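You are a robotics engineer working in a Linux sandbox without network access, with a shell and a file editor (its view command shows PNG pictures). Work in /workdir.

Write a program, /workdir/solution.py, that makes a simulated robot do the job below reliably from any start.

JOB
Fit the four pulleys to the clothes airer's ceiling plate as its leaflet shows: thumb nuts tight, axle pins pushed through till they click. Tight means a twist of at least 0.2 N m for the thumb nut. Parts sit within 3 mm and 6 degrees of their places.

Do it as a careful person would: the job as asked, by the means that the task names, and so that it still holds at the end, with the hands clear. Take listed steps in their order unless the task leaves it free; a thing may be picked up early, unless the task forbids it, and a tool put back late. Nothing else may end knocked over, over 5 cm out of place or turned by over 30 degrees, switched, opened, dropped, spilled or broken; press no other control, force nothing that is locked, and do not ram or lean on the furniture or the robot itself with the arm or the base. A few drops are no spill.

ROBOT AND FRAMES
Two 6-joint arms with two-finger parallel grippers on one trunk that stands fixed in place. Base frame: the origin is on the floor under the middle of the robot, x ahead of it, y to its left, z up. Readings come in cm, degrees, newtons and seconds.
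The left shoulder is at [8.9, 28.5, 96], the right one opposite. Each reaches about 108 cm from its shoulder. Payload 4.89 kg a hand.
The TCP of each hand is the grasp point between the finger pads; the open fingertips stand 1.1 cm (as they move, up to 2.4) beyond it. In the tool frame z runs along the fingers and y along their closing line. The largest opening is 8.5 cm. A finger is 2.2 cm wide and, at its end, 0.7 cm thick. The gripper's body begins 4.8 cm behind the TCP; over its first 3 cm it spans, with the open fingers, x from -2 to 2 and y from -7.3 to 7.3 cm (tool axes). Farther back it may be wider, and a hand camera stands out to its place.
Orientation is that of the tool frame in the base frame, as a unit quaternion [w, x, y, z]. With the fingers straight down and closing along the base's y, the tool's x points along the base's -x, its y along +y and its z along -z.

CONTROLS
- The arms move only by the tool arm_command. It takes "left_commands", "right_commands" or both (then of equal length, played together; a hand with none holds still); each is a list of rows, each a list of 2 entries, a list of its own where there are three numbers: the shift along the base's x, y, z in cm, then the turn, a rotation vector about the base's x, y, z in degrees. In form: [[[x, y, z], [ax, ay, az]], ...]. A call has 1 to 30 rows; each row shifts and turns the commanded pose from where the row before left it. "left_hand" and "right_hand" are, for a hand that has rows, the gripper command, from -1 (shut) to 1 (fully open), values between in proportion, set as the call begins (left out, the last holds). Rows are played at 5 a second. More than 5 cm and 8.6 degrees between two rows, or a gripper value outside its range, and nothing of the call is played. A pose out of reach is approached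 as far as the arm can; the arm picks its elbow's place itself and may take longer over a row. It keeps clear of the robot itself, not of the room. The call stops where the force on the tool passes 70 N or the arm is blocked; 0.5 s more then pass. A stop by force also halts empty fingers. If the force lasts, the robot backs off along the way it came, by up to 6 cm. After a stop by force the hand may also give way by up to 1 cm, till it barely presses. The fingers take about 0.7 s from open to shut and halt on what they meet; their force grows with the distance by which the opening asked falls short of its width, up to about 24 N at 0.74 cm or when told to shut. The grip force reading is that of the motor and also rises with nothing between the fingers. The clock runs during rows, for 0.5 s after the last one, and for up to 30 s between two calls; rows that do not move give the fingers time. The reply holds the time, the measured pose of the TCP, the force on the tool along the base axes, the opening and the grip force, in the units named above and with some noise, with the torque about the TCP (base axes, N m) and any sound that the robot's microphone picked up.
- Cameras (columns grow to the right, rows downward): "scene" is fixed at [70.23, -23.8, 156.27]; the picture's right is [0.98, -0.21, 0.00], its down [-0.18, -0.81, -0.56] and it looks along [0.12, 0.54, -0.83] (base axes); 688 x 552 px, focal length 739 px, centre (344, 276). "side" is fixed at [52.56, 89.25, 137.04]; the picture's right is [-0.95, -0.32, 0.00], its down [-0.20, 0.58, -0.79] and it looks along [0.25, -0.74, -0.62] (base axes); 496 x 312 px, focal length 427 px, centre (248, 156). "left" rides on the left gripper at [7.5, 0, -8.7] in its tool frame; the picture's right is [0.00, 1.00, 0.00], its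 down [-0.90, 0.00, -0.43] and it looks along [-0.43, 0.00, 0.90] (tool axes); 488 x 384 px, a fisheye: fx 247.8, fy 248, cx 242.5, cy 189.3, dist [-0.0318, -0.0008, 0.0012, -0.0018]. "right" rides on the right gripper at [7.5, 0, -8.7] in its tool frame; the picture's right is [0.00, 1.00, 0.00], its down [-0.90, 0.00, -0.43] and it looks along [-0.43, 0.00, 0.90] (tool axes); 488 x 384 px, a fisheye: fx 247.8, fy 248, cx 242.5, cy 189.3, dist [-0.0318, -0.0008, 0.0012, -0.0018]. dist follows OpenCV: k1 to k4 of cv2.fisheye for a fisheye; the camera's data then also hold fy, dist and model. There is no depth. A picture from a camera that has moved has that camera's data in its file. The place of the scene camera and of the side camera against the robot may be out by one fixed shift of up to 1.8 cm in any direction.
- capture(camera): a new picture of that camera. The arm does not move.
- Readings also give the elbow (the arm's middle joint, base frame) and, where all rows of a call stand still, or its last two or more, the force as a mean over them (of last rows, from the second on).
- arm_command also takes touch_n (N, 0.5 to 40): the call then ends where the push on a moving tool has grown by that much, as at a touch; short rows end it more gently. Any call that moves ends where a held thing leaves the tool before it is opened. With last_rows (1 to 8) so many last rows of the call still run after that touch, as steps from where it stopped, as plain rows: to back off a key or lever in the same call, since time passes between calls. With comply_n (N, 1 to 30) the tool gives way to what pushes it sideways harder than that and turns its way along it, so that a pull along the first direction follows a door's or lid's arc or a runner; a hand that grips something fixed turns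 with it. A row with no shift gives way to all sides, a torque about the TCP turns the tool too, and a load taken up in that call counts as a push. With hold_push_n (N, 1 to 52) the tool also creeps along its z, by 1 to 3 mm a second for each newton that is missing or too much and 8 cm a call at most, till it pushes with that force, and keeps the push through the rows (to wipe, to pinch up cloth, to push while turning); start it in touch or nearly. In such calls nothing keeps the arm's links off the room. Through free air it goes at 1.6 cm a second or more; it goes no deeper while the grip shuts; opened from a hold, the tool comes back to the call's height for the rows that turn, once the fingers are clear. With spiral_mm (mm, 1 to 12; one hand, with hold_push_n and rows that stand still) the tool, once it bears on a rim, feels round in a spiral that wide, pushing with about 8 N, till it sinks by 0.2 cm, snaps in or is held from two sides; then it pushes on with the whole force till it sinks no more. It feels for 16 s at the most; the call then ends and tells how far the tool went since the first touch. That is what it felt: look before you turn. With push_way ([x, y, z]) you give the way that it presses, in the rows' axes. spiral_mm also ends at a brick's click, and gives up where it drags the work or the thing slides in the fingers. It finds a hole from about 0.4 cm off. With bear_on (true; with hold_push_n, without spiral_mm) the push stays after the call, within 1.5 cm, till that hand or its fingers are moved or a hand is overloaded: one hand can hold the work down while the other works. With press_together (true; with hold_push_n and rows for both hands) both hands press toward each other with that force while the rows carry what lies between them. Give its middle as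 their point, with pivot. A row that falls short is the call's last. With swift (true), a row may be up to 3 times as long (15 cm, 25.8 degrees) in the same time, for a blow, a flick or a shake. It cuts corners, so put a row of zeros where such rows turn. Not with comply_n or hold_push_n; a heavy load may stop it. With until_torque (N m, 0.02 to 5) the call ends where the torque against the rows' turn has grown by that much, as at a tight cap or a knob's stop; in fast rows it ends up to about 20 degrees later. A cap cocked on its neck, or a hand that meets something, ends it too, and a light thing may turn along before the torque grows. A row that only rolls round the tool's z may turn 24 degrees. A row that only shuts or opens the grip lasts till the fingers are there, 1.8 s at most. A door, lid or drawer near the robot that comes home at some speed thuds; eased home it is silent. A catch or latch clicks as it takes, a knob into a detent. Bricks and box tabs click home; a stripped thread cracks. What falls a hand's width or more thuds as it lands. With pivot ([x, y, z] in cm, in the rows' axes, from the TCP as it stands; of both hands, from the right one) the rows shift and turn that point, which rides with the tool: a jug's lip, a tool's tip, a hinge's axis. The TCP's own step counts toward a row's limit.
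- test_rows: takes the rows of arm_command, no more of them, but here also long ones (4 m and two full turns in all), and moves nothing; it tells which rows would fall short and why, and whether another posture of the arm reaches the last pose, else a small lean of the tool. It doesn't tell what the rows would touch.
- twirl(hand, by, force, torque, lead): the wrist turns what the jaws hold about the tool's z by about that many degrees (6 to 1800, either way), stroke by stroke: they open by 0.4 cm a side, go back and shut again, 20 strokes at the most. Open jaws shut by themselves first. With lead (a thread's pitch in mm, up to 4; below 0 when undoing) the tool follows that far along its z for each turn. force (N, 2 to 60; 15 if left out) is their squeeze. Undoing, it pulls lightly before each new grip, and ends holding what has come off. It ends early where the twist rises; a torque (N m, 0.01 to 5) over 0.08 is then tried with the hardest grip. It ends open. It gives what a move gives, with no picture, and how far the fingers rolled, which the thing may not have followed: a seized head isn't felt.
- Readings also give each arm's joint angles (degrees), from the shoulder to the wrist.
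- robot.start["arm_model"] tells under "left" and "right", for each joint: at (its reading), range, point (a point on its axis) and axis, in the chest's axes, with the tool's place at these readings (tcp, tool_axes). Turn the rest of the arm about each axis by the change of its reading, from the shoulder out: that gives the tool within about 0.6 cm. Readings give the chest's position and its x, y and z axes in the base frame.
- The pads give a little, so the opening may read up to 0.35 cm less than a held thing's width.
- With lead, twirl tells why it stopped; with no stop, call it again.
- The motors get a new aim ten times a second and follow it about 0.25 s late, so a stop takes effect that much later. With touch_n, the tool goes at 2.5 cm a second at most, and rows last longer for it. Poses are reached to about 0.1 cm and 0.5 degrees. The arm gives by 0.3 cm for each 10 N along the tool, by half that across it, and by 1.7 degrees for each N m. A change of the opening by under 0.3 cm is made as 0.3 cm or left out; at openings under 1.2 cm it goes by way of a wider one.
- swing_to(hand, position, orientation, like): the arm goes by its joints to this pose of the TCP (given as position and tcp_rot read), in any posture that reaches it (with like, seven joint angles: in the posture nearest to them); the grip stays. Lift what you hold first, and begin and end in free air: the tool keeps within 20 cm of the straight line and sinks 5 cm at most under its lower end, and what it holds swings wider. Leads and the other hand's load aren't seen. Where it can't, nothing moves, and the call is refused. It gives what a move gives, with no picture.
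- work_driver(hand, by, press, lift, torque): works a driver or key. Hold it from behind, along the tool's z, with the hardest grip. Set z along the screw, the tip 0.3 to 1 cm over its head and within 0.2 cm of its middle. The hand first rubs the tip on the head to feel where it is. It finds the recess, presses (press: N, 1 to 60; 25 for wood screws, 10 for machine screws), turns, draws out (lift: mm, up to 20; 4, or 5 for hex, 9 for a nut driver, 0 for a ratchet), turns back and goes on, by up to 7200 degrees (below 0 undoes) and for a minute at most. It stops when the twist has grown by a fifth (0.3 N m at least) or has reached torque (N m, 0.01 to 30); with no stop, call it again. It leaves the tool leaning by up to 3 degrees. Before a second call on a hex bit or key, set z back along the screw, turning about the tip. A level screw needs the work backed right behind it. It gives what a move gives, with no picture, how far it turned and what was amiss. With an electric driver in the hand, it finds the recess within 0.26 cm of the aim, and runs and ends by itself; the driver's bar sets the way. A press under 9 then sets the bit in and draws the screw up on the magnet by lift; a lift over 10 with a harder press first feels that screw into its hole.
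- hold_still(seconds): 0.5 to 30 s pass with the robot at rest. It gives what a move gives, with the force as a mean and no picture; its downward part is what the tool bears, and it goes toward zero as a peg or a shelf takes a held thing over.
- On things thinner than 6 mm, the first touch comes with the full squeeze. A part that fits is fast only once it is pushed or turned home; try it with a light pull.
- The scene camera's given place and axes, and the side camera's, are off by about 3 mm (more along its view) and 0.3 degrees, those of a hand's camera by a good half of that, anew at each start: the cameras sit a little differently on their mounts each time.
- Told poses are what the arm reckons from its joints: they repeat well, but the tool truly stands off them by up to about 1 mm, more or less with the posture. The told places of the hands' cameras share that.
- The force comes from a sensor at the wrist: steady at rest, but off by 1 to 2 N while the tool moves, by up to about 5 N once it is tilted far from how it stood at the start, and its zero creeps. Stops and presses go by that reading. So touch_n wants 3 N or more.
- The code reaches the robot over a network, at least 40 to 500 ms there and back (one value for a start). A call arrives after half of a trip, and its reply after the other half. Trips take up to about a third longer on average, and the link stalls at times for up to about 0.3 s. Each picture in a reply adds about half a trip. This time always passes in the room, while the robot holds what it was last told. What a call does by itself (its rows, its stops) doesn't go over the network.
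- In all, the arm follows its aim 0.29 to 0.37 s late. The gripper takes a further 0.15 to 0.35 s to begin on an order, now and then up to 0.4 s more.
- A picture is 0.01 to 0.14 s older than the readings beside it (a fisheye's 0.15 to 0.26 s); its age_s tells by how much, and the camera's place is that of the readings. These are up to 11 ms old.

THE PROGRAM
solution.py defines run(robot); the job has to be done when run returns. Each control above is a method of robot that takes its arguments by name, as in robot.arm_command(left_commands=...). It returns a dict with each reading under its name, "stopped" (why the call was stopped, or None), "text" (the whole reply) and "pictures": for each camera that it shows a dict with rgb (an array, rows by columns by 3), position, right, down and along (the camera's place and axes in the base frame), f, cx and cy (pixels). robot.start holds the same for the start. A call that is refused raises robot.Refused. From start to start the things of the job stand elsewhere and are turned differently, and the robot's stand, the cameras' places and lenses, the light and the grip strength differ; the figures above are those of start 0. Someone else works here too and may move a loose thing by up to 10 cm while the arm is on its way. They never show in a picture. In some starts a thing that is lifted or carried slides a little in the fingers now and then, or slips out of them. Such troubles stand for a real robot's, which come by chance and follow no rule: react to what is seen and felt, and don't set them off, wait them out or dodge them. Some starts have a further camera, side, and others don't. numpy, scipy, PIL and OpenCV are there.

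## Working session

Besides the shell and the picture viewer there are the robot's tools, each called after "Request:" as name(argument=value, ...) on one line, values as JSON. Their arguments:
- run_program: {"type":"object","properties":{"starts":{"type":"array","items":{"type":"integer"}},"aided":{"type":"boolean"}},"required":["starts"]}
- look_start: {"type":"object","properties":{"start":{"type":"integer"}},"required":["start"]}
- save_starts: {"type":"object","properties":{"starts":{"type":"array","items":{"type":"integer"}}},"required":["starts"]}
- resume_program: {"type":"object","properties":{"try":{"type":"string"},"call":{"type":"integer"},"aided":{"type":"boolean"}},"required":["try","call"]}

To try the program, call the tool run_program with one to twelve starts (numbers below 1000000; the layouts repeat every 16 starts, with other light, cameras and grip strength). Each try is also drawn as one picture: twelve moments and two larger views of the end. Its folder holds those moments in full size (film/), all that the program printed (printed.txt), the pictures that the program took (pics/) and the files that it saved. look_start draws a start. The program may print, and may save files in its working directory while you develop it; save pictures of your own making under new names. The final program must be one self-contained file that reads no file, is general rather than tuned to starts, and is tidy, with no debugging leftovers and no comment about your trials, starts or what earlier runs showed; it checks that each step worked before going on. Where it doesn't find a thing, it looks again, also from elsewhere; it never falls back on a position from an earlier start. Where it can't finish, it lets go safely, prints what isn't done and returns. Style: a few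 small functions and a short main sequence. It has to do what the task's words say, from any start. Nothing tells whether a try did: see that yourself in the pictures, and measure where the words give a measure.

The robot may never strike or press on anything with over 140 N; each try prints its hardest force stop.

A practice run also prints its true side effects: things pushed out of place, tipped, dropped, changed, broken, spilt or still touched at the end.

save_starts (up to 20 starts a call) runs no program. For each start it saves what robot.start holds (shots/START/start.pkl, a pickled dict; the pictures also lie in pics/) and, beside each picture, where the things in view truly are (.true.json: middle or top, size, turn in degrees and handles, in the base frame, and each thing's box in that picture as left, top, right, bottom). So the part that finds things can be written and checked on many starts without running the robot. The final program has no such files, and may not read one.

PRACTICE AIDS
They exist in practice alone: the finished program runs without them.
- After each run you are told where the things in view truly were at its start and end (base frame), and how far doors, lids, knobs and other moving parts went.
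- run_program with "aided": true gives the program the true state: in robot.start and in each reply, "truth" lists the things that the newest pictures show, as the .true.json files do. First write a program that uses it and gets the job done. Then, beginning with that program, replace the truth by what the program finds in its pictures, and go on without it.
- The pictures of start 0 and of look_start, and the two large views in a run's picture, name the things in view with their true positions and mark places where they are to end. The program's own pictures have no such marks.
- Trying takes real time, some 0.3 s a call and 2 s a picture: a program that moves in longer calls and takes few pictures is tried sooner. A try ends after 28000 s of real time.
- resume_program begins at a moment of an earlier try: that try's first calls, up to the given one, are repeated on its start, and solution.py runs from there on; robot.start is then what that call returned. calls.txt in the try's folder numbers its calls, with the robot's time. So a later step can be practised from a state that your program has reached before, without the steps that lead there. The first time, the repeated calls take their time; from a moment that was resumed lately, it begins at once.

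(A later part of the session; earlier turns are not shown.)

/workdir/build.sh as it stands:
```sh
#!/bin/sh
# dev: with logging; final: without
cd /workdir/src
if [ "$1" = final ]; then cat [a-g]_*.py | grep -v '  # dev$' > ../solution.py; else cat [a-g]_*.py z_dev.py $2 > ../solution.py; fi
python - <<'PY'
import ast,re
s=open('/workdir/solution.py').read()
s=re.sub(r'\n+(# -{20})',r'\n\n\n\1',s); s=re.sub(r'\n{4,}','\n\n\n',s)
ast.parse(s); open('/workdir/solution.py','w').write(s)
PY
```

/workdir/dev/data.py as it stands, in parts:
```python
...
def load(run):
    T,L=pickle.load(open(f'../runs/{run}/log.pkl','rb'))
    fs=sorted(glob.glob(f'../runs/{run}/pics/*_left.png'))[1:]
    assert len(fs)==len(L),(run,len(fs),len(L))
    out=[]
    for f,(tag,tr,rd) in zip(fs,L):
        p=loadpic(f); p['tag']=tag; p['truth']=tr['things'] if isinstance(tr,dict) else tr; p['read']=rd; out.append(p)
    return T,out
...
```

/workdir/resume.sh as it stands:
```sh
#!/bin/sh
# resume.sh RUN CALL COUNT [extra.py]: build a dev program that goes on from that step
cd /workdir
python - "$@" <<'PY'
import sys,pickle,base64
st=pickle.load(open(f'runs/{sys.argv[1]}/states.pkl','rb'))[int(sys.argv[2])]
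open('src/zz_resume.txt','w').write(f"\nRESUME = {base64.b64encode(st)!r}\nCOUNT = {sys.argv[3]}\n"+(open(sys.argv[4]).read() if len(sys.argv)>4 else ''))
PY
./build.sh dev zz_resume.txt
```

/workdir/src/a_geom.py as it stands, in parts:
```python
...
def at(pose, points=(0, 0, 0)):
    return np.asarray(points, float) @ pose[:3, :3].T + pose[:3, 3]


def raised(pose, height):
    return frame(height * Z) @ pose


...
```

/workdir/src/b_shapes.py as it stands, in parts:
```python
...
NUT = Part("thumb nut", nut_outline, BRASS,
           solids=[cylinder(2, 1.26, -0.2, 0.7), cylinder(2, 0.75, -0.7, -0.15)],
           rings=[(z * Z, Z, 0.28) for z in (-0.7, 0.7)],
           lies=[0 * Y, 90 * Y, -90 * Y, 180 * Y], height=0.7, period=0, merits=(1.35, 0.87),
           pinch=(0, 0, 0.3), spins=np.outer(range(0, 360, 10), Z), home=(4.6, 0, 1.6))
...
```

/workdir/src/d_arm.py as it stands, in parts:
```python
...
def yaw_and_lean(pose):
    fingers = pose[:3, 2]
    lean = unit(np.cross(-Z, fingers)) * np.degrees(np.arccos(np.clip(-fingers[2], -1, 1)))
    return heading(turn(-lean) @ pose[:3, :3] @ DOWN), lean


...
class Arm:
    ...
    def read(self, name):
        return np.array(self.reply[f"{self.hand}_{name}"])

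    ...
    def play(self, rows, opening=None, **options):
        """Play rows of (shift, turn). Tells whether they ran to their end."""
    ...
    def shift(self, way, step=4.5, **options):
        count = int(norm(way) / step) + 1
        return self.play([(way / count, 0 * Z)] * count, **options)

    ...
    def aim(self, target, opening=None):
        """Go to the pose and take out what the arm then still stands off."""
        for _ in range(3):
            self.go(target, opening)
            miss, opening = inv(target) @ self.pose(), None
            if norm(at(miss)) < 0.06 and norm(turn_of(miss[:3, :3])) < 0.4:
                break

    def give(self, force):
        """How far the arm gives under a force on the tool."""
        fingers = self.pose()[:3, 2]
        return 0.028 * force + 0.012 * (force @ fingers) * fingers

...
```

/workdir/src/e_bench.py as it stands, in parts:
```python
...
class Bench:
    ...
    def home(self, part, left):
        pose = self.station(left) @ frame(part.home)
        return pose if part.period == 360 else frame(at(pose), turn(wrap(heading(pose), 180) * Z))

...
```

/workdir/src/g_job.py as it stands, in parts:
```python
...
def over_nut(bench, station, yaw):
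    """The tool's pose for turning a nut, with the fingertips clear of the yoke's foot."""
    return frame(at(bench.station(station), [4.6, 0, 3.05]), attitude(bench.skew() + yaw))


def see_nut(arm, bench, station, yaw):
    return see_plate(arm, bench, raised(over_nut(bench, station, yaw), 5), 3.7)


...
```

```bash
cd /workdir; grep -n -E "STEP|SETBACK|move|search|STOPPED|HEARD" runs/033_start494/log.txt | sed -n 8,30p | cut -c1-210; python - <<'E'
import pickle
print(list(pickle.load(open('/workdir/runs/033_start494/states.pkl','rb'))))
E
```

```text
grep: runs/033_start494/log.txt: No such file or directory
Traceback (most recent call last):
  File "<stdin>", line 2, in <module>
FileNotFoundError: [Errno 2] No such file or directory: '/workdir/runs/033_start494/states.pkl'
```

```bash
cd /workdir; ls runs | tail -20; ls runs/033_start494; grep -n -i "left the tool" runs/033_start494/calls.txt | cut -c1-200; sed -n '214,240p' runs/033_start494/calls.txt | cut -c1-170; cat runs/033_start494/printed.txt; cat dev/t_rim.py
```

```text
028_start466
028_start469
029_start456
030_start456
031_start456
032_start456
033_start480
033_start481
033_start482
033_start483
033_start485
033_start487
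033_start489
033_start492
033_start493
033_start494
033_start495
033_start501
034_start494
035_start494
calls.txt
film
film.png
pics
printed.txt
solution.py
214 439.1 s arm_command
215 440.4 s arm_command
216 444.3 s arm_command
217 445.5 s arm_command
218 446.9 s arm_command
219 448.2 s arm_command
220 449.3 s arm_command
221 454.6 s arm_command
222 454.7 s capture
223 457.4 s arm_command
224 457.5 s capture
225 460.3 s arm_command
226 460.4 s capture
227 470.8 s arm_command
228 470.8 s capture
229 473.6 s arm_command
230 473.7 s capture
231 476.4 s arm_command
232 476.5 s capture
233 486.6 s arm_command
234 486.6 s capture
235 489.4 s arm_command
236 489.4 s capture
237 492.2 s arm_command
238 492.3 s capture
239 502.0 s arm_command
240 502.1 s capture
While trying to screw thumb nut 3 on: the part slipped out of the fingers.
While trying to screw thumb nut 3 on: a thumb nut is not to be found.
While trying to screw thumb nut 3 on: a thumb nut is not to be found.
While trying to screw thumb nut 3 on: a thumb nut is not to be found.
While trying to screw thumb nut 3 on: a thumb nut is not to be found.
Not done: screw thumb nut 3 on, screw thumb nut 4 on, tighten thumb nut 1, tighten thumb nut 2, tighten thumb nut 3, tighten thumb nut 4, free the plate, set wheel 1, set wheel 2, set wheel 3, set wheel 4, fit axle pin 1, fit axle pin 2, fit axle pin 3, fit axle pin 4

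def nuts(robot, tag, cam='left'):
    r = robot.capture(camera=cam)
    T = r['truth']; T = T['things'] if isinstance(T, dict) else T
    print(tag, [(t['centre'], t['tilt'], t['yaw']) for t in T if 'nut' in t['name'] and t['centre'][1] < 25 and abs(t['centre'][0] - 62.5) + abs(t['centre'][1] - 1) > 0.5])
def state(arm):
    print(at(arm.pose()), arm.read('width'), arm.read('ft_force'), arm.read('ft_torque'), arm.reply.get('stopped'))
def run(robot):
    dev_start(robot)
    arm = Arm(robot, 'left')
    state(arm)
    j = arm.read('joint angles'); p, a, t = arm.links(j[[0, 1, 3, 4, 5, 6]]); print(j); print(np.c_[p, a])
    nuts(robot, 'held'); nuts(robot, 'held', 'scene')
    try: nuts(robot, 'held', 'side')
    except Exception as e: print(e)
    for k in range(7):
        arm.shift(-0.25 * Z); state(arm)
        if k and arm.read('ft_force')[2] > 14: break
    nuts(robot, 'low', 'scene')
    arm.grip(3.72)
    nuts(robot, 'opened')
    arm.shift(7 * Z, step=2.5)
    for _ in range(3):
        nuts(robot, 'risen', 'scene')
        robot.hold_still(seconds=0.5)
```

```bash
cd /workdir; ./build.sh
```

```text
(no output)
```

Request:
run_program(starts=[494,485,456], aided=true)

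```text
start 494: the program ran to its end; ended at 1244 s after 707 calls; force stops 0; side effects: none; picture: runs/036_start494/film.png
truly, at the start (base frame, cm): ceiling plate middle [78.0, 23.2, 72.9], turned -90.0 degrees; pulley yoke middle [88.0, 33.3, 73.7], turned -90.0 degrees; pulley wheel middle [67.7, 46.4, 74.4], turned -96.0 degrees; pulley yoke middle [87.8, 26.9, 73.7], turned -89.0 degrees; pulley wheel middle [72.7, 45.8, 74.4], turned -96.0 degrees; pulley yoke middle [88.0, 18.9, 73.7], turned -90.0 degrees; pulley wheel middle [77.6, 45.2, 74.4], turned -96.0 degrees; pulley yoke middle [78.0, 4.0, 73.7], turned -91.0 degrees; pulley wheel middle [82.6, 44.7, 74.4], turned -96.0 degrees; thumb nut middle [68.4, 11.1, 72.7], turned 123.0 degrees; axle pin middle [59.4, 28.5, 73.5], turned -85.0 degrees; thumb nut middle [62.5, 1.0, 72.7], turned 174.0 degrees; axle pin middle [59.8, 23.5, 73.5], turned -85.0 degrees; thumb nut middle [88.6, 5.0, 72.7], turned -94.0 degrees; axle pin middle [60.2, 18.5, 73.5], turned -85.0 degrees; thumb nut middle [67.3, 27.5, 72.7], turned 9.0 degrees
truly, at the end (base frame, cm): ceiling plate middle [78.4, 23.1, 72.9], turned -90.0 degrees; pulley yoke middle [78.5, 33.9, 74.1], turned -90.0 degrees; pulley wheel middle [76.0, 12.3, 74.9], turned -90.0 degrees; pulley yoke middle [78.6, 26.7, 74.1], turned -89.0 degrees; pulley wheel middle [76.0, 19.6, 74.9], turned -90.0 degrees; pulley yoke middle [78.6, 19.6, 74.1], turned -90.0 degrees; pulley wheel middle [76.0, 33.9, 74.9], turned -90.0 degrees; pulley yoke middle [78.5, 12.3, 74.1], turned -90.0 degrees; pulley wheel middle [76.0, 26.7, 74.9], turned -89.0 degrees; thumb nut middle [80.6, 26.8, 73.4], turned 134.0 degrees; axle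 pin middle [75.6, 33.9, 75.0], turned -90.0 degrees; thumb nut middle [80.7, 12.4, 73.4], turned -163.0 degrees; axle pin middle [75.6, 26.7, 75.0], turned -90.0 degrees; thumb nut middle [80.7, 19.6, 73.4], turned -123.0 degrees; axle pin middle [75.6, 19.6, 75.0], turned -90.0 degrees; thumb nut middle [80.6, 34.0, 73.4], turned 0.0 degrees
While trying to set yoke 4: the part slipped out of the fingers.
All four pulleys are fitted, the nuts tight and the pins home.
END 1244.3

start 485: the program ran to its end; ended at 2026 s after 974 calls; force stops 0; side effects: none; picture: runs/036_start485/film.png
truly, at the start (base frame, cm): ceiling plate middle [81.1, 11.6, 72.9], turned 92.0 degrees; pulley yoke middle [96.4, 28.0, 73.7], turned -108.0 degrees; pulley wheel middle [72.7, 40.9, 74.4], turned -95.0 degrees; pulley yoke middle [82.1, 32.5, 73.7], turned -100.0 degrees; pulley wheel middle [77.6, 40.4, 74.4], turned -95.0 degrees; pulley yoke middle [93.5, 12.8, 73.7], turned -104.0 degrees; pulley wheel middle [82.6, 40.0, 74.4], turned -95.0 degrees; pulley yoke middle [92.7, 7.2, 73.7], turned -87.0 degrees; pulley wheel middle [87.6, 39.5, 74.4], turned -95.0 degrees; thumb nut middle [67.7, -2.0, 72.7], turned -20.0 degrees; axle pin middle [69.5, 31.9, 73.5], turned -93.0 degrees; thumb nut middle [68.4, 8.8, 72.7], turned -176.0 degrees; axle pin middle [69.2, 26.9, 73.5], turned -93.0 degrees; thumb nut middle [104.6, -3.9, 72.7], turned -136.0 degrees; axle pin middle [68.9, 21.9, 73.5], turned -93.0 degrees; thumb nut middle [98.5, -2.6, 72.7], turned 134.0 degrees
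truly, at the end (base frame, cm): ceiling plate middle [80.4, 11.4, 72.9], turned 94.0 degrees; pulley yoke middle [81.0, 0.7, 74.1], turned 94.0 degrees; pulley wheel middle [83.4, 0.8, 74.9], turned -87.0 degrees; pulley yoke middle [79.6, 22.2, 74.1], turned 93.0 degrees; pulley wheel middle [83.0, 8.0, 74.9], turned -86.0 degrees; pulley yoke middle [80.0, 15.0, 74.1], turned 93.0 degrees; pulley wheel middle [82.2, 22.4, 74.9], turned -87.0 degrees; pulley yoke middle [80.5, 7.8, 74.1], turned 94.0 degrees; pulley wheel middle [82.6, 15.1, 74.9], turned -87.0 degrees; thumb nut middle [77.9, 14.8, 73.4], turned 8.0 degrees; axle pin middle [83.9, 0.8, 75.0], turned 94.0 degrees; thumb nut middle [77.5, 22.0, 73.4], turned -161.0 degrees; axle pin middle [83.4, 8.0, 75.0], turned 94.0 degrees; thumb nut middle [78.8, 0.5, 73.4], turned -111.0 degrees; axle pin middle [82.6, 22.4, 75.0], turned 93.0 degrees; thumb nut middle [78.4, 7.7, 73.4], turned 141.0 degrees
While trying to tighten thumb nut 3: the thumb nut does not get tight.
While trying to tighten thumb nut 3: the thumb nut does not get tight.
While trying to fit axle pin 1: the axle pin did not click home.
All four pulleys are fitted, the nuts tight and the pins home.
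END 2025.9

start 456: the program ran to its end; ended at 1545 s after 840 calls; force stops 0; side effects: none; picture: runs/036_start456/film.png
truly, at the start (base frame, cm): ceiling plate middle [76.5, 19.3, 72.9], turned -89.0 degrees; pulley yoke middle [87.2, 29.8, 73.7], turned -55.0 degrees; pulley wheel middle [68.8, 41.0, 74.4], turned -89.0 degrees; pulley yoke middle [87.0, 19.5, 73.7], turned -73.0 degrees; pulley wheel middle [73.8, 41.1, 74.4], turned -89.0 degrees; pulley yoke middle [89.2, 12.8, 73.7], turned -81.0 degrees; pulley wheel middle [78.8, 41.2, 74.4], turned -89.0 degrees; pulley yoke middle [86.3, 6.0, 73.7], turned -86.0 degrees; pulley wheel middle [83.8, 41.3, 74.4], turned -89.0 degrees; thumb nut middle [56.8, 23.9, 72.7], turned -86.0 degrees; axle pin middle [60.5, 18.1, 73.5], turned -89.0 degrees; thumb nut middle [68.4, -0.3, 72.7], turned 168.0 degrees; axle pin middle [60.6, 13.1, 73.5], turned -89.0 degrees; thumb nut middle [63.9, 23.9, 72.7], turned 136.0 degrees; axle pin middle [60.6, 8.1, 73.5], turned -89.0 degrees; thumb nut middle [74.8, -2.0, 72.7], turned -152.0 degrees
truly, at the end (base frame, cm): ceiling plate middle [76.9, 19.2, 72.9], turned -90.0 degrees; pulley yoke middle [77.0, 30.0, 74.1], turned -90.0 degrees; pulley wheel middle [74.6, 22.8, 74.9], turned -90.0 degrees; pulley yoke middle [77.1, 22.8, 74.1], turned -90.0 degrees; pulley wheel middle [74.5, 30.0, 74.9], turned -90.0 degrees; pulley yoke middle [77.1, 15.6, 74.1], turned -90.0 degrees; pulley wheel middle [74.5, 15.6, 74.9], turned -90.0 degrees; pulley yoke middle [77.1, 8.4, 74.1], turned -90.0 degrees; pulley wheel middle [74.6, 8.4, 74.9], turned -90.0 degrees; thumb nut middle [79.2, 22.8, 73.4], turned -87.0 degrees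; axle pin middle [74.1, 30.0, 75.0], turned -90.0 degrees; thumb nut middle [79.2, 8.4, 73.4], turned -171.0 degrees; axle pin middle [74.2, 22.8, 75.0], turned -90.0 degrees; thumb nut middle [79.2, 30.0, 73.4], turned 135.0 degrees; axle pin middle [74.1, 15.6, 75.0], turned -90.0 degrees; thumb nut middle [79.2, 15.6, 73.4], turned -141.0 degrees
While trying to tighten thumb nut 3: the thumb nut does not get tight.
All four pulleys are fitted, the nuts tight and the pins home.
END 1545.0
```

```bash
cd /workdir; for s in 485 456; do echo == $s; grep -E "STEP tigh|twist|SETBACK|hold |STOPPED" runs/036_start$s/log.txt | awk '/STEP tighten thumb nut 1/{p=1} p' | grep -v "hold \[" | cut -c1-150 | head -90; done
```

```text
== 485
  770.5 # 313 STEP tighten thumb nut 1
  807.4 # 333   twist 0.30 False -49.89 [0.7 0.2 0.4] None
  810.1 # 336    TRUE twisted thumb nut [-0.02  0.07 -0.6 ] yaw -163.00 tilt 0 [72.7, 74.1]
  836.0 # 342   twist 0.28 False -26.91 [ 0.1  0.3 -0.3] None
  838.7 # 345    TRUE twisted thumb nut [-0.02  0.07 -0.6 ] yaw -163.00 tilt 0 [72.7, 74.1]
  861.9 # 352    STOPPED the twist at the wrist rose to the torque asked for 
  861.9 # 352   twist 0.25 True -7.06 [0.5 0.5 0. ] the twist at the wrist rose to the torque asked for
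  864.6 # 355    TRUE twisted thumb nut [-0.02  0.07 -0.6 ] yaw -164.00 tilt 0 [72.7, 74.1]
  864.6 # 355 STEP tighten thumb nut 2
  882.3 # 364   twist 0.30 False -49.95 [0.  0.4 0.2] None
  885.5 # 367    TRUE twisted thumb nut [ 0.07  0.07 -0.6 ] yaw 8.00 tilt 0 [72.7, 74.1]
  909.9 # 373   twist 0.28 False -49.63 [0.4 0.5 0.2] None
  913.1 # 376    TRUE twisted thumb nut [ 0.07  0.07 -0.6 ] yaw 7.00 tilt 0 [72.7, 74.1]
  939.0 # 383   twist 0.25 False -56.12 [ 0.1  0.1 -0.1] None
  941.6 # 386    TRUE twisted thumb nut [ 0.07  0.07 -0.6 ] yaw 6.00 tilt 0 [72.7, 74.1]
  962.6 # 391    STOPPED the twist at the wrist rose to the torque asked for 
  962.6 # 391   twist 0.23 True -15.14 [0.3 0.2 0.2] the twist at the wrist rose to the torque asked for
  965.9 # 394    TRUE twisted thumb nut [-0.03  0.08 -0.6 ] yaw 6.00 tilt 0 [72.7, 74.1]
  965.9 # 394 STEP tighten thumb nut 3
  981.1 # 401   twist 0.30 False -49.88 [0.4 0.2 0.4] None
  983.7 # 404    TRUE twisted thumb nut [-0.01  0.17 -0.6 ] yaw 144.00 tilt 0 [72.7, 74.1]
  998.2 # 409   twist 0.28 False -50.20 [0.8 0.1 0.4] None
 1000.8 # 412    TRUE twisted thumb nut [-0.01  0.17 -0.6 ] yaw 144.00 tilt 0 [72.7, 74.1]
 1015.7 # 417   twist 0.25 False -49.88 [0.  0.1 0.4] None
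 1018.4 # 420    TRUE twisted thumb nut [-0.01  0.17 -0.6 ] yaw 143.00 tilt 0 [72.7, 74.1]
 1034.0 # 426   twist 0.23 False -50.54 [0.5 0.4 0.4] None
 1036.7 # 429    TRUE twisted thumb nut [-0.01  0.17 -0.6 ] yaw 143.00 tilt 0 [72.7, 74.1]
 1054.2 # 436   twist 0.21 False -50.04 [0.3 0.2 0.2] None
 1056.9 # 439    TRUE twisted thumb nut [-0.01  0.17 -0.6 ] yaw 143.00 tilt 0 [72.7, 74.1]
 1056.9 # 439 SETBACK tighten thumb nut 3 the thumb nut does not get tight
 1056.9 # 439 STEP tighten thumb nut 3
 1104.7 # 463   twist 0.30 False -49.72 [0.4 0.3 0.5] None
 1108.0 # 466    TRUE twisted thumb nut [ 0.    0.16 -0.6 ] yaw 142.00 tilt 0 [72.7, 74.1]
 1125.1 # 473   twist 0.28 False -49.90 [0.4 0.2 0.7] None
 1127.8 # 476    TRUE twisted thumb nut [ 0.    0.16 -0.6 ] yaw 142.00 tilt 0 [72.7, 74.1]
 1145.0 # 483   twist 0.25 False -50.13 [0.4 0.5 0.3] None
 1148.2 # 486    TRUE twisted thumb nut [ 0.    0.16 -0.6 ] yaw 142.00 tilt 0 [72.7, 74.1]
 1162.8 # 491   twist 0.23 False -49.72 [0.4 0.2 0.3] None
 1166.0 # 494    TRUE twisted thumb nut [ 0.    0.16 -0.6 ] yaw 141.00 tilt 0 [72.7, 74.1]
 1181.7 # 500   twist 0.21 False -49.65 [ 0.1 -0.1  0.5] None
 1184.3 # 503    TRUE twisted thumb nut [ 0.    0.16 -0.6 ] yaw 141.00 tilt 0 [72.7, 74.1]
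 1184.3 # 503 SETBACK tighten thumb nut 3 the thumb nut does not get tight
 1184.3 # 503 STEP tighten thumb nut 3
 1229.7 # 525   twist 0.30 False -49.81 [0.4 0.2 0.1] None
 1232.3 # 528    TRUE twisted thumb nut [ 0.01  0.19 -0.6 ] yaw 141.00 tilt 0 [72.7, 74.1]
 1248.9 # 535   twist 0.28 False -50.00 [0.2 0.1 0.3] None
 1252.2 # 538    TRUE twisted thumb nut [ 0.01  0.09 -0.6 ] yaw 140.00 tilt 0 [72.7, 74.1]
 1276.1 # 543   twist 0.25 False -51.05 [ 0.7 -0.2  0. ] None
 1278.8 # 546    TRUE twisted thumb nut [ 0.01  0.09 -0.6 ] yaw 140.00 tilt 0 [72.7, 74.1]
 1302.5 # 551   twist 0.23 False -50.89 [-0.1  0.   0.1] None
 1305.8 # 554    TRUE twisted thumb nut [ 0.01  0.09 -0.6 ] yaw 139.00 tilt 0 [72.7, 74.1]
 1326.3 # 559    STOPPED the twist at the wrist rose to the torque asked for 
 1326.3 # 559   twist 0.21 True -2.12 [0.7 0.2 0. ] the twist at the wrist rose to the torque asked for
 1329.0 # 562    TRUE twisted thumb nut [ 0.01  0.09 -0.6 ] yaw 139.00 tilt 0 [72.7, 74.1]
 1329.0 # 562 STEP tighten thumb nut 4
 1345.0 # 570   twist 0.30 False -49.72 [0.6 0.2 0.5] None
 1347.6 # 573    TRUE twisted thumb nut [ 0.03 -0.04 -0.6 ] yaw -111.00 tilt 0 [72.7, 74.1]
 1370.1 # 578   twist 0.28 False -49.72 [0.4 0.2 0. ] None
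 1373.4 # 581    TRUE twisted thumb nut [ 0.03 -0.04 -0.6 ] yaw -112.00 tilt 0 [72.7, 74.1]
 1398.9 # 588   twist 0.25 False -55.03 [ 0.5 -0.1  0.2] None
 1402.2 # 591    TRUE twisted thumb nut [ 0.03 -0.04 -0.6 ] yaw -113.00 tilt 0 [72.7, 74.1]
 1426.8 # 598    STOPPED the twist at the wrist rose to the torque asked for 
 1426.8 # 598   twist 0.23 True -13.99 [ 0.6  0.1 -0.4] the twist at the wrist rose to the torque asked for
 1429.4 # 601    TRUE twisted thumb nut [ 0.03 -0.04 -0.6 ] yaw -113.00 tilt 0 [72.7, 74.1]
 1686.3 # 775 SETBACK fit axle pin 1 the axle pin did not click home
== 456
  594.0 # 305 STEP tighten thumb nut 1
  623.7 # 321   twist 0.30 False -50.31 [-0.3  0.4 -0.6] None
  626.7 # 324    TRUE twisted thumb nut [-0.2   0.   -0.74] yaw 136.00 tilt 0 [72.7, 74.1]
  642.4 # 331   twist 0.28 False -50.26 [-0.4 -0.1 -0.7] None
  645.4 # 334    TRUE twisted thumb nut [-0.2   0.   -0.74] yaw 135.00 tilt 0 [72.7, 74.1]
  670.6 # 341   twist 0.25 False -50.82 [-0.1 -0.7 -0.3] None
  673.0 # 344    TRUE twisted thumb nut [-0.2   0.   -0.74] yaw 134.00 tilt 0 [72.7, 74.1]
  696.5 # 351    STOPPED the twist at the wrist rose to the torque asked for 
  696.5 # 351   twist 0.23 True -22.67 [1.4 0.7 0.1] the twist at the wrist rose to the torque asked for
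  699.7 # 354    TRUE twisted thumb nut [-0.2   0.   -0.74] yaw 134.00 tilt 0 [72.7, 74.1]
  699.7 # 354 STEP tighten thumb nut 2
  717.1 # 363   twist 0.30 False -49.94 [ 0.6  0.1 -0.2] None
  720.1 # 366    TRUE twisted thumb nut [-0.19  0.03 -0.74] yaw -85.00 tilt 0 [72.7, 74.1]
  733.8 # 371   twist 0.28 False -50.09 [-0.5  0.1  0.1] None
  736.9 # 374    TRUE twisted thumb nut [-0.19  0.03 -0.74] yaw -86.00 tilt 0 [72.7, 74.1]
  762.5 # 381   twist 0.25 False -52.30 [-0.2  1.5 -0.4] None
  764.9 # 384    TRUE twisted thumb nut [-0.19  0.03 -0.74] yaw -87.00 tilt 0 [72.7, 74.1]
  786.9 # 391    STOPPED the twist at the wrist rose to the torque asked for 
  786.9 # 391   twist 0.23 True -3.44 [ 0.9  0.5 -0.4] the twist at the wrist rose to the torque asked for
  789.3 # 394    TRUE twisted thumb nut [-0.19  0.03 -0.74] yaw -87.00 tilt 0 [72.7, 74.1]
  789.3 # 394 STEP tighten thumb nut 3
  814.0 # 402   twist 0.30 False -65.12 [0.4 0.5 0.4] None
  816.4 # 405    TRUE twisted thumb nut [-0.19  0.09 -0.74] yaw -138.00 tilt 0 [72.7, 74.1]
  831.6 # 411   twist 0.28 False -49.84 [0.4 0.8 0.1] None
  834.0 # 414    TRUE twisted thumb nut [-0.19  0.09 -0.74] yaw -138.00 tilt 0 [72.7, 74.1]
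  850.2 # 421   twist 0.25 False -50.19 [ 0.1  0.8 -0.4] None
  853.2 # 424    TRUE twisted thumb nut [-0.19  0.09 -0.74] yaw -138.00 tilt 0 [72.7, 74.1]
  876.4 # 429   twist 0.23 False -55.01 [-0.9  0.7 -0.6] None
  879.4 # 432    TRUE twisted thumb nut [-0.19  0.09 -0.74] yaw -139.00 tilt 0 [72.7, 74.1]
  902.9 # 437   twist 0.21 False -55.88 [-0.2  1.   0.2] None
  905.9 # 440    TRUE twisted thumb nut [-0.19  0.09 -0.74] yaw -140.00 tilt 0 [72.7, 74.1]
  905.9 # 440 SETBACK tighten thumb nut 3 the thumb nut does not get tight
  905.9 # 440 STEP tighten thumb nut 3
  947.6 # 462   twist 0.30 False -50.39 [ 0.2  0.8 -0.6] None
  950.0 # 465    TRUE twisted thumb nut [-0.18  0.08 -0.74] yaw -140.00 tilt 0 [72.7, 74.1]
  965.0 # 471   twist 0.28 False -50.23 [ 0.8 -0.3 -0.2] None
  967.4 # 474    TRUE twisted thumb nut [-0.18  0.08 -0.74] yaw -140.00 tilt 0 [72.7, 74.1]
  982.7 # 480   twist 0.25 False -49.87 [ 0.3  0.9 -0.7] None
  985.1 # 483    TRUE twisted thumb nut [-0.18  0.08 -0.74] yaw -141.00 tilt 0 [72.7, 74.1]
 1010.0 # 490   twist 0.23 False -57.31 [-0.2 -0.4 -0.6] None
 1012.4 # 493    TRUE twisted thumb nut [-0.18  0.08 -0.74] yaw -141.00 tilt 0 [72.7, 74.1]
 1034.7 # 499    STOPPED the twist at the wrist rose to the torque asked for 
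 1034.7 # 499   twist 0.21 True -29.64 [ 0.5  0.6 -0.4] the twist at the wrist rose to the torque asked for
 1037.1 # 502    TRUE twisted thumb nut [-0.18  0.08 -0.74] yaw -142.00 tilt 0 [72.7, 74.1]
 1037.1 # 502 STEP tighten thumb nut 4
 1051.8 # 509   twist 0.30 False -49.96 [-0.5 -0.1 -0.8] None
 1054.2 # 512    TRUE twisted thumb nut [-0.21  0.01 -0.74] yaw -169.00 tilt 0 [72.7, 74.1]
 1068.2 # 517   twist 0.28 False -49.96 [ 0.   0.8 -0.1] None
 1070.6 # 520    TRUE twisted thumb nut [-0.21  0.01 -0.74] yaw -170.00 tilt 0 [72.7, 74.1]
 1096.0 # 527   twist 0.25 False -55.76 [ 0.6  0.9 -0.4] None
 1098.4 # 530    TRUE twisted thumb nut [-0.21  0.01 -0.74] yaw -170.00 tilt 0 [72.7, 74.1]
 1114.7 # 537   twist 0.23 False -49.71 [ 0.7  0.8 -0.3] None
 1117.1 # 540    TRUE twisted thumb nut [-0.21  0.01 -0.74] yaw -171.00 tilt 0 [72.7, 74.1]
 1138.1 # 545    STOPPED the twist at the wrist rose to the torque asked for 
 1138.1 # 545   twist 0.21 True -27.35 [ 0.4  0.6 -0.4] the twist at the wrist rose to the torque asked for
 1140.6 # 548    TRUE twisted thumb nut [-0.21  0.01 -0.74] yaw -171.00 tilt 0 [72.7, 74.1]
```

```bash
cd /workdir; awk '/STEP fit axle pin 1/{p=1} p' runs/036_start485/log.txt | grep -E "STEP|squeeze|HEARD|TRUE (ins|cli)|SETBACK|hold" | cut -c1-150; echo;  awk '/STEP fit axle pin 1/{p=1} p' runs/036_start456/log.txt | grep -E "STEP|squeeze|HEARD|TRUE (ins|cli)|SETBACK" | cut -c1-150 | head -20
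```

```text
 1578.0 # 708 STEP fit axle pin 1
 1615.8 # 727 hold [0.02 0.   0.03] [0.6 0.2 1.4]
 1621.0 # 731   hold [-0.03 -0.03  0.01] [ 0.8  0.8 36.8]
 1663.2 # 763    TRUE inserted axle pin [-1.08 -0.07  0.04] yaw -0.36 tilt 90 [74.1, 75.9]
 1673.7 # 769   squeeze 4.52 0.8 [ 2.9 -0.3  0.7]
 1675.1 # 770   squeeze 4.32 6.1 [10.2  0.   0.6]
 1681.4 # 771   squeeze 4.08 19.5 [9.4 0.5 1.8]
 1682.8 # 772   squeeze 4.08 20.4 [8.9 0.2 1.9]
 1686.3 # 775    TRUE clicked axle pin [-0.68 -0.18  0.04] yaw 0.62 tilt 90 [74.1, 75.9]
 1686.3 # 775 SETBACK fit axle pin 1 the axle pin did not click home
 1686.3 # 775 STEP fit axle pin 1
 1707.0 # 785 hold [-0.01 -0.04  0.02] [0.3 0.1 1.3]
 1712.3 # 789   hold [-0.05 -0.07  0.  ] [-0.3 -1.2 37.4]
 1721.2 # 794   squeeze 4.52 0.1 [1.3 0.  2.8]
 1722.6 # 795   squeeze 4.2 4.0 [ 8.7 -0.7  2.7]
 1728.8 # 796   squeeze 3.43 19.7 [0.9 1.  7.2]
 1730.2 # 797   squeeze 3.37 19.4 [3.4 1.3 6.1]
 1732.5 # 798    HEARD : snap
 1733.9 # 800    TRUE clicked axle pin [-0.01 -0.14  0.04] yaw -0.11 tilt 90 [74.1, 75.9]
 1733.9 # 800 STEP fit axle pin 2
 1779.6 # 821 hold [-0.03 -0.02  0.02] [-0.1 -0.3  1.4]
 1784.9 # 825   hold [-0.06 -0.06  0.  ] [-3.3 -1.5 39.6]
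 1829.7 # 858    TRUE inserted axle pin [-0.11 -7.36  0.04] yaw -0.31 tilt 90 [74.1, 75.9]
 1841.4 # 865   squeeze 4.52 0.7 [3.  0.5 2.7]
 1842.9 # 866   squeeze 4.32 5.6 [9.4 0.9 2. ]
 1849.1 # 867    HEARD : snap
 1849.1 # 867   squeeze 3.16 19.6 [ 5.4 -0.2  8.3]
 1850.5 # 868   squeeze 3.16 19.6 [ 5.7 -0.2  8.2]
 1854.2 # 871    TRUE clicked axle pin [-0.2  -7.33  0.04] yaw -0.35 tilt 90 [74.1, 75.9]
 1854.2 # 871 STEP fit axle pin 3
 1873.7 # 880 hold [-0.04 -0.03 -0.01] [0.2 0.2 0.5]
 1879.0 # 884   hold [-0.07 -0.05 -0.03] [-2.3  0.3 38.5]
 1925.0 # 916    TRUE inserted axle pin [-0.96 -0.19  0.04] yaw 0.74 tilt 90 [74.1, 75.9]
 1934.3 # 921   squeeze 4.52 0.6 [-0.2 -0.7  2.6]
 1935.7 # 922   squeeze 4.23 5.2 [ 8.5 -1.2  2.3]
 1941.9 # 923    HEARD : snap
 1941.9 # 923   squeeze 3.2 19.6 [0.1 0.2 8.2]
 1943.3 # 924   squeeze 3.2 19.6 [0.5 0.5 8.1]
 1946.8 # 927    TRUE clicked axle pin [-0.04 -0.16  0.04] yaw 0.73 tilt 90 [74.1, 75.9]
 1946.8 # 927 STEP fit axle pin 4
 1988.5 # 957    TRUE inserted axle pin [-1.01 -0.18  0.04] yaw -0.18 tilt 91 [74.0, 75.9]
 1997.6 # 962   squeeze 4.61 2.6 [-3.   1.1  1.7]
 1999.0 # 963   squeeze 4.49 8.8 [4.5 0.8 0.3]
 2005.2 # 964    HEARD : snap
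 2005.2 # 964   squeeze 3.64 19.8 [-4.7  2.1  4.3]
 2006.7 # 965   squeeze 3.64 19.8 [-5.1  2.3  4.7]
 2010.5 # 968    TRUE clicked axle pin [-0.08 -0.12  0.04] yaw 0.76 tilt 90 [74.1, 75.9]

 1260.3 # 640 STEP fit axle pin 1
 1314.8 # 682    TRUE inserted axle pin [-1.33 -0.1  -0.1 ] yaw 1.17 tilt 90 [74.1, 75.9]
 1325.4 # 689   squeeze 4.56 2.2 [-4.3  1.4  0. ]
 1326.7 # 690   squeeze 4.29 5.4 [-10.8   0.5   2.4]
 1332.9 # 691    HEARD : snap
 1332.9 # 691   squeeze 3.16 24.6 [-6.9 -0.7  5.1]
 1334.2 # 692   squeeze 3.16 24.9 [-9.8 -0.1  5.6]
 1337.4 # 695    TRUE clicked axle pin [-0.21 -0.13 -0.1 ] yaw 1.16 tilt 90 [74.1, 75.9]
 1337.4 # 695 STEP fit axle pin 2
 1371.7 # 725    TRUE inserted axle pin [-1.18  0.   -0.1 ] yaw 0.30 tilt 90 [74.1, 75.9]
 1380.2 # 730   squeeze 4.52 1.1 [-2.2  1.5  1.1]
 1381.5 # 731   squeeze 4.29 6.1 [-10.6   0.8   3.5]
 1387.6 # 732    HEARD : snap
 1387.6 # 732   squeeze 3.16 24.3 [-7.6  2.7  8.1]
 1388.9 # 733   squeeze 3.16 24.8 [-10.3   2.    8.6]
 1392.2 # 736    TRUE clicked axle pin [-0.18  0.03 -0.1 ] yaw 0.28 tilt 90 [74.1, 75.8]
 1392.2 # 736 STEP fit axle pin 3
 1454.1 # 781    TRUE inserted axle pin [-1.18  0.06 -0.1 ] yaw 0.28 tilt 90 [74.1, 75.9]
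 1462.5 # 786   squeeze 4.52 1.4 [-3.5  0.6 -0.6]
 1463.8 # 787   squeeze 4.25 6.3 [-11.6   0.7   2.6]
```

```bash
cd /workdir; for s in 494 485 456; do echo == $s; grep -E "TRUE (run down|twisted)|  twist" runs/036_start$s/log.txt | cut -c1-90 | head -13; done; grep -B8 "TRUE run down" runs/036_start494/log.txt | head -24 | cut -c1-170; cat dev/t_tw4.py; cat dev/t_tw2.py
```

```text
== 494
  337.2 # 189    TRUE run down thumb nut [-0.06  0.09 -0.67] yaw 21.00 tilt 0 [72.7, 74.1]
  457.2 # 245    TRUE run down thumb nut [-0.1   0.13 -0.67] yaw 139.00 tilt 0 [72.7, 74.1
  576.3 # 300    TRUE run down thumb nut [-0.05  0.03 -0.67] yaw -107.00 tilt 0 [72.7, 74.
  692.8 # 352    TRUE run down thumb nut [-0.09  0.07 -0.67] yaw -143.00 tilt 0 [72.7, 74.
  737.7 # 370   twist 0.30 False -28.82 [1.  0.2 0.8] None
  740.1 # 373    TRUE twisted thumb nut [-0.18  0.02 -0.67] yaw 2.00 tilt 0 [72.7, 74.1]
  761.8 # 380   twist 0.28 True -5.28 [ 0.9 -0.2  0.6] the twist at the wrist rose to the 
  764.1 # 383    TRUE twisted thumb nut [-0.18  0.02 -0.67] yaw 0.00 tilt 0 [72.7, 74.1]
  787.0 # 392   twist 0.30 True -21.26 [0.9 0.1 0.4] the twist at the wrist rose to the to
  790.0 # 395    TRUE twisted thumb nut [-0.15  0.05 -0.67] yaw 134.00 tilt 0 [72.7, 74.1]
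  814.4 # 404   twist 0.30 True -8.18 [ 1.1 -0.3  0.8] the twist at the wrist rose to the 
  817.3 # 407    TRUE twisted thumb nut [-0.18  0.13 -0.67] yaw -123.00 tilt 0 [72.7, 74.1
  840.0 # 416   twist 0.30 True -19.73 [1.2 0.1 0.3] the twist at the wrist rose to the to
== 485
  273.6 # 134    TRUE run down thumb nut [-0.04  0.09 -0.6 ] yaw -158.00 tilt 0 [72.7, 74.
  398.6 # 188    TRUE run down thumb nut [-0.08  0.03 -0.6 ] yaw 15.00 tilt 0 [72.7, 74.1]
  539.6 # 242    TRUE run down thumb nut [ 0.01  0.09 -0.6 ] yaw 156.00 tilt 0 [72.7, 74.1
  764.0 # 311    TRUE run down thumb nut [-0.09  0.03 -0.6 ] yaw -100.00 tilt 0 [72.7, 74.
  807.4 # 333   twist 0.30 False -49.89 [0.7 0.2 0.4] None
  810.1 # 336    TRUE twisted thumb nut [-0.02  0.07 -0.6 ] yaw -163.00 tilt 0 [72.7, 74.1
  836.0 # 342   twist 0.28 False -26.91 [ 0.1  0.3 -0.3] None
  838.7 # 345    TRUE twisted thumb nut [-0.02  0.07 -0.6 ] yaw -163.00 tilt 0 [72.7, 74.1
  861.9 # 352   twist 0.25 True -7.06 [0.5 0.5 0. ] the twist at the wrist rose to the tor
  864.6 # 355    TRUE twisted thumb nut [-0.02  0.07 -0.6 ] yaw -164.00 tilt 0 [72.7, 74.1
  882.3 # 364   twist 0.30 False -49.95 [0.  0.4 0.2] None
  885.5 # 367    TRUE twisted thumb nut [ 0.07  0.07 -0.6 ] yaw 8.00 tilt 0 [72.7, 74.1]
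  909.9 # 373   twist 0.28 False -49.63 [0.4 0.5 0.2] None
== 456
  237.3 # 143    TRUE run down thumb nut [-0.18  0.02 -0.74] yaw 140.00 tilt 0 [72.7, 74.1
  354.8 # 196    TRUE run down thumb nut [-0.07  0.07 -0.74] yaw -78.00 tilt 0 [72.7, 74.1
  468.4 # 249    TRUE run down thumb nut [-0.08  0.09 -0.74] yaw -123.00 tilt 0 [72.7, 74.
  587.6 # 303    TRUE run down thumb nut [-0.06  0.05 -0.74] yaw -169.00 tilt 0 [72.7, 74.
  623.7 # 321   twist 0.30 False -50.31 [-0.3  0.4 -0.6] None
  626.7 # 324    TRUE twisted thumb nut [-0.2   0.   -0.74] yaw 136.00 tilt 0 [72.7, 74.1]
  642.4 # 331   twist 0.28 False -50.26 [-0.4 -0.1 -0.7] None
  645.4 # 334    TRUE twisted thumb nut [-0.2   0.   -0.74] yaw 135.00 tilt 0 [72.7, 74.1]
  670.6 # 341   twist 0.25 False -50.82 [-0.1 -0.7 -0.3] None
  673.0 # 344    TRUE twisted thumb nut [-0.2   0.   -0.74] yaw 134.00 tilt 0 [72.7, 74.1]
  696.5 # 351   twist 0.23 True -22.67 [1.4 0.7 0.1] the twist at the wrist rose to the to
  699.7 # 354    TRUE twisted thumb nut [-0.2   0.   -0.74] yaw 134.00 tilt 0 [72.7, 74.1]
  717.1 # 363   twist 0.30 False -49.94 [ 0.6  0.1 -0.2] None
  302.0 # 176   pinch [80.32 33.96 75.7 ] [ 0.1 -0.3  0.2] 2.57
  305.7 # 177   stroke 1621.90 True [80.31 33.94 75.61] [ 0.  -0.1  4. ] [-0.01  0.07  0.04]
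  312.1 # 179   pinch [80.35 33.95 75.66] [ 0.  -0.2  0.2] 2.59
  315.8 # 180   stroke 1946.30 True [80.35 33.96 75.57] [ 0.8 -0.2  0.7] [0.04 0.13 0.03]
  322.2 # 182   pinch [80.34 33.97 75.69] [ 0.2 -0.5  0.4] 2.59
  328.3 # 183   stroke 2160.70 False [80.35 33.94 75.65] [0.6 0.1 0.9] [-0.17  0.16 -0.07]
  333.5 # 185   pinch [80.37 33.94 75.67] [-0.3  0.6 -0.3] 2.59
  334.5 # 186   stroke 2164.80 False [80.37 33.94 75.67] [0.9 0.  0.5] [ 0.04  0.11 -0.05]
  337.2 # 189    TRUE run down thumb nut [-0.06  0.09 -0.67] yaw 21.00 tilt 0 [72.7, 74.1]
--
  421.5 # 232   pinch [80.45 26.69 75.65] [-0.7 -0.6 -0.1] 2.51
  425.2 # 233   stroke 1621.50 True [80.45 26.69 75.56] [ 0.7 -0.2  0.7] [0.   0.04 0.05]
  431.4 # 235   pinch [80.43 26.68 75.7 ] [-0.1  0.   0.5] 2.57
  435.5 # 236   stroke 1946.20 True [80.4  26.69 75.61] [0.6 0.1 3.5] [-0.02  0.07  0.02]
  441.8 # 238   pinch [80.43 26.66 75.66] [-0.1 -1.  -0.5] 2.59
  448.0 # 239   stroke 2164.70 False [80.45 26.66 75.6 ] [-0.2 -0.3  0.7] [ 0.03  0.05 -0.07]
  453.3 # 241   pinch [80.43 26.7  75.73] [-0.5 -0.5  0.5] 2.57
  454.4 # 242   stroke 2172.10 False [80.43 26.7  75.73] [0.8 0.1 0.7] [-0.01  0.11 -0.14]
  457.2 # 245    TRUE run down thumb nut [-0.1   0.13 -0.67] yaw 139.00 tilt 0 [72.7, 74.1]
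--
  539.5 # 287   pinch [80.49 19.48 75.65] [-0.5 -0.8  0.1] 2.57
  544.0 # 288   stroke 1621.40 True [80.47 19.48 75.54] [1.2 0.1 3.3] [0.02 0.19 0.02]
  550.4 # 290   pinch [80.51 19.49 75.66] [-0.7 -1.   0.1] 2.51
  554.9 # 291   stroke 1946.10 True [80.51 19.49 75.56] [0.5 0.5 3.6] [-0.05  0.11  0.03]

_resume = dev_resume
def dev_resume(steps, left, right, bench):
    _resume(steps, left, right, bench)
    return [("tighten", tighten, s) for s in STATIONS]

_resume = dev_resume
def sweep(left, right, bench, station, by, yaw):
    hold_plate(left, right, bench, (-3.3, -14.9, 90))
    see_nut(left, bench, station, yaw)
    for twist in (0.22, 0.24, 0.26, 0.28):
        reach_down(left, over_nut(bench, station, yaw), 3.7)
        left.shift(pinch_nut(left, bench, station))
        tight = left.twist(by, twist)
        log('  SWEEP', station, by, twist, tight, yaw_and_lean(left.pose())[0] - bench.skew() - yaw, left.reply['stopped'])
        log('     ', left.reply['text'][:110].replace('\n', ' '), left.reply['text'][110:220].replace('\n', ' '), left.reply['text'][220:330].replace('\n', ' '))
        let_go(left, 3.7)
    truth(left, NUT, None, 'twisted', bench.home(NUT, station))
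def dev_resume(steps, left, right, bench):
    _resume(steps, left, right, bench)
    return [("tighten", tighten, s) for s in STATIONS] + [("sweep", sweep, s, 40, -75) for s in STATIONS]
```

```bash
cd /workdir; cat > dev/t_top.py <<'E'

_resume = dev_resume
def nut_yaw(arm, bench, station):
    T = DEV['robot'].capture(camera='left')['truth']; T = T['things'] if isinstance(T, dict) else T
    c = [t for t in T if 'nut' in t['name']]
    t = min(c, key=lambda t: norm(at(bench.home(NUT, station)) - t['centre']))
    p = [t for t in T if 'plate' in t['name']]
    return t['yaw'], t['centre'], p and (p[0]['centre'], p[0]['yaw'])
def still(arm, n=3):
    arm.play([(0 * Z, 0 * Z)] * n)
    return arm.read('ft_force'), arm.read('ft_torque')
def top(left, right, bench, station, opening, push):
    see_nut(left, bench, station, -30)
    pose = raised(over_nut(bench, station, -30), 1.0)
    left.aim(raised(pose, 1), opening)
    f0, t0 = still(left)
    print('station', station, opening, push, 'before', nut_yaw(left, bench, station), f0, t0, left.read('width'))
    left.shift(-1.5 * Z, step=0.25, touch_n=5)
    print(' touch', at(left.pose()) - at(pose), left.read('ft_force') - f0)
    for k in range(4):
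        left.shift(left.give(left.read('ft_force') - f0 - min(push, 20 * k + 20) * Z), step=0.25)
    f, t = still(left)
    print(' press', at(left.pose()) - at(pose), f - f0, t - t0, left.read('width'), left.read('grasp_force'))
    y0 = yaw_and_lean(left.pose())[0]
    for k in range(10):
        left.play([(0 * Z, -2 * Z)] * 2 + [(0 * Z, 0 * Z)] * 2)
        print('  roll %.1f' % (yaw_and_lean(left.pose())[0] - y0), left.read('ft_force') - f0, np.round(left.read('ft_torque') - t0, 3).tolist(), left.read('width'), nut_yaw(left, bench, station)[0] if k % 2 else '')
    left.shift(5 * Z, step=1)
    print(' after', nut_yaw(left, bench, station))
def dev_resume(steps, left, right, bench):
    _resume(steps, left, right, bench)
    return [("top", top, 10.8, 1.2, 40), ("top", top, 3.6, 0, 50), ("top", top, -3.6, 1.5, 50)]
E
./resume.sh 036_start485 313 5 dev/t_top.py
```

```text
(no output)
```

Request:
resume_program(try="036_start485", call=313, aided=true)

```text
start 485: the program ran to its end; ended at 890 s after 92 calls; force stops 0; side effects: none; picture: runs/037_start485/film.png
truly, at the start (base frame, cm): ceiling plate middle [81.1, 11.6, 72.9], turned 92.0 degrees; pulley yoke middle [96.4, 28.0, 73.7], turned -108.0 degrees; pulley wheel middle [72.7, 40.9, 74.4], turned -95.0 degrees; pulley yoke middle [82.1, 32.5, 73.7], turned -100.0 degrees; pulley wheel middle [77.6, 40.4, 74.4], turned -95.0 degrees; pulley yoke middle [93.5, 12.8, 73.7], turned -104.0 degrees; pulley wheel middle [82.6, 40.0, 74.4], turned -95.0 degrees; pulley yoke middle [92.7, 7.2, 73.7], turned -87.0 degrees; pulley wheel middle [87.6, 39.5, 74.4], turned -95.0 degrees; thumb nut middle [67.7, -2.0, 72.7], turned -20.0 degrees; axle pin middle [69.5,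 31.9, 73.5], turned -93.0 degrees; thumb nut middle [68.4, 8.8, 72.7], turned -176.0 degrees; axle pin middle [69.2, 26.9, 73.5], turned -93.0 degrees; thumb nut middle [104.6, -3.9, 72.7], turned -136.0 degrees; axle pin middle [68.9, 21.9, 73.5], turned -93.0 degrees; thumb nut middle [98.5, -2.6, 72.7], turned 134.0 degrees
truly, at the end (base frame, cm): ceiling plate middle [80.8, 11.4, 72.9], turned 92.0 degrees; pulley yoke middle [81.1, 0.6, 74.1], turned 92.0 degrees; pulley wheel middle [72.7, 40.9, 74.4], turned -95.0 degrees; pulley yoke middle [80.3, 22.2, 74.1], turned 92.0 degrees; pulley wheel middle [77.6, 40.4, 74.4], turned -95.0 degrees; pulley yoke middle [80.5, 15.0, 74.1], turned 92.0 degrees; pulley wheel middle [82.6, 40.0, 74.4], turned -95.0 degrees; pulley yoke middle [80.8, 7.8, 74.1], turned 92.0 degrees; pulley wheel middle [87.6, 39.5, 74.4], turned -95.0 degrees; thumb nut middle [78.4, 14.9, 73.4], turned 8.0 degrees; axle pin middle [69.5, 31.9, 73.5], turned -93.0 degrees; thumb nut middle [78.2, 22.1, 73.4], turned -164.0 degrees; axle pin middle [69.2, 26.9, 73.5], turned -93.0 degrees; thumb nut middle [78.9, 0.5, 73.4], turned -100.0 degrees; axle pin middle [68.9, 21.9, 73.5], turned -93.0 degrees; thumb nut middle [78.7, 7.7, 73.4], turned 140.0 degrees
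.05 -0.    0.1 ] [-0.8 -1.4 38.3] [-0.07  0.18 -0.01] 1.33 2.0
  roll -3.8 [-0.7 -0.9 38.3] [-0.04, 0.14, 0.23] 1.33 
  roll -7.5 [ 2.4 -3.  37.1] [-0.09, 0.13, 0.24] 1.33 -162.0
  roll -11.6 [ 1.9 -3.4 37.3] [0.07, 0.03, 0.24] 1.33 
  roll -15.4 [ 1.  -3.1 37.4] [0.01, 0.03, 0.29] 1.33 -162.0
  roll -19.7 [ 1.4 -5.4 37.4] [0.04, 0.09, 0.23] 1.36 
  roll -23.6 [ 1.6 -5.  37.4] [0.02, 0.1, 0.22] 1.36 -163.0
  roll -27.6 [ 1.3 -5.3 37.7] [0.05, 0.12, 0.27] 1.33 
  roll -31.7 [ 1.2 -7.  37.4] [-0.04, 0.17, 0.24] 1.33 -164.0
  roll -35.9 [ 1.1 -6.8 37.2] [0.01, 0.17, 0.24] 1.28 
  roll -39.7 [-0.9 -6.4 37.3] [-0.06, 0.18, 0.21] 1.28 -164.0
 after (-164.0, [78.1, 22.1, 73.4], ([80.8, 11.4, 72.9], 92.0))
station 3.6 0 50 before (15.0, [78.4, 14.9, 73.4], ([80.8, 11.4, 72.9], 92.0)) [0.5 0.1 0. ] [-0.01  0.06  0.01] 0.0
 touch [-0.03 -0.04  0.08] [ 0.  -0.2  0.9]
 press [-0.05 -0.05  0.07] [-4.5  0.7 49.1] [0.06 0.3  0.09] 0.0 9.6
  roll -3.2 [-4.5  0.3 49.5] [0.07, 0.33, 0.29] 0.0 
  roll -7.5 [-4.2  0.1 49.4] [0.1, 0.34, 0.22] 0.0 11.0
  roll -11.5 [-4.5  0.7 49.3] [0.06, 0.28, 0.31] 0.0 
  roll -15.4 [-5.3 -2.  49.4] [0.08, 0.28, 0.29] 0.0 10.0
  roll -19.5 [-5.2 -1.4 49.3] [0.01, 0.29, 0.3] 0.0 
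  roll -23.6 [-2.  -2.7 48. ] [0.03, 0.29, 0.29] 0.0 9.0
  roll -27.6 [-2.4 -4.7 48.5] [0.01, 0.31, 0.3] 0.0 
  roll -31.6 [-2.2 -4.6 48.4] [-0.03, 0.34, 0.31] 0.0 8.0
  roll -35.4 [-5.1 -3.5 49.6] [0.03, 0.35, 0.21] 0.0 
  roll -39.7 [-6.  -5.9 48.5] [-0.06, 0.34, 0.24] 0.0 8.0
 after (8.0, [78.4, 14.9, 73.4], ([80.8, 11.4, 72.9], 92.0))
station -3.6 1.5 50 before (155.0, [78.7, 7.7, 73.4], ([80.8, 11.4, 72.9], 92.0)) [-0.2 -0.1  0.2] [ 0.   -0.04  0.01] 1.48
 touch [0.08 0.   0.09] [0.8 0.4 0.7]
 press [-0.   -0.02  0.09] [-1.9 -0.4 46.9] [-0.06  0.15 -0.07] 1.68 3.1
  roll -3.6 [-2.1 -0.7 46.5] [0.01, 0.14, 0.19] 1.68 
  roll -7.6 [-2.5 -0.2 46.7] [-0.05, 0.13, 0.22] 1.68 148.0
  roll -11.5 [-1.  -0.5 46.3] [-0.07, 0.15, 0.33] 1.68 
  roll -15.1 [-1.3 -0.6 46.7] [-0.03, 0.15, 0.36] 1.68 142.0
  roll -19.2 [-1.7 -1.3 46.3] [-0.1, 0.24, 0.07] 1.72 
  roll -23.6 [-2.5 -1.  47.2] [-0.03, 0.2, 0.21] 1.77 141.0
  roll -27.4 [-2.1 -1.6 46.7] [0.01, 0.17, 0.36] 1.77 
  roll -31.3 [-1.8 -3.6 45.7] [-0.02, 0.22, 0.29] 1.77 141.0
  roll -35.6 [-1.  -3.3 45.9] [-0.07, 0.17, 0.22] 1.77 
  roll -39.8 [1.4 0.9 1.2] [-0.05, 0.13, -0.02] 1.51 140.0
 after (140.0, [78.7, 7.7, 73.4], ([80.8, 11.4, 72.9], 92.0))
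All four pulleys are fitted, the nuts tight and the pins home.
END 889.6
```

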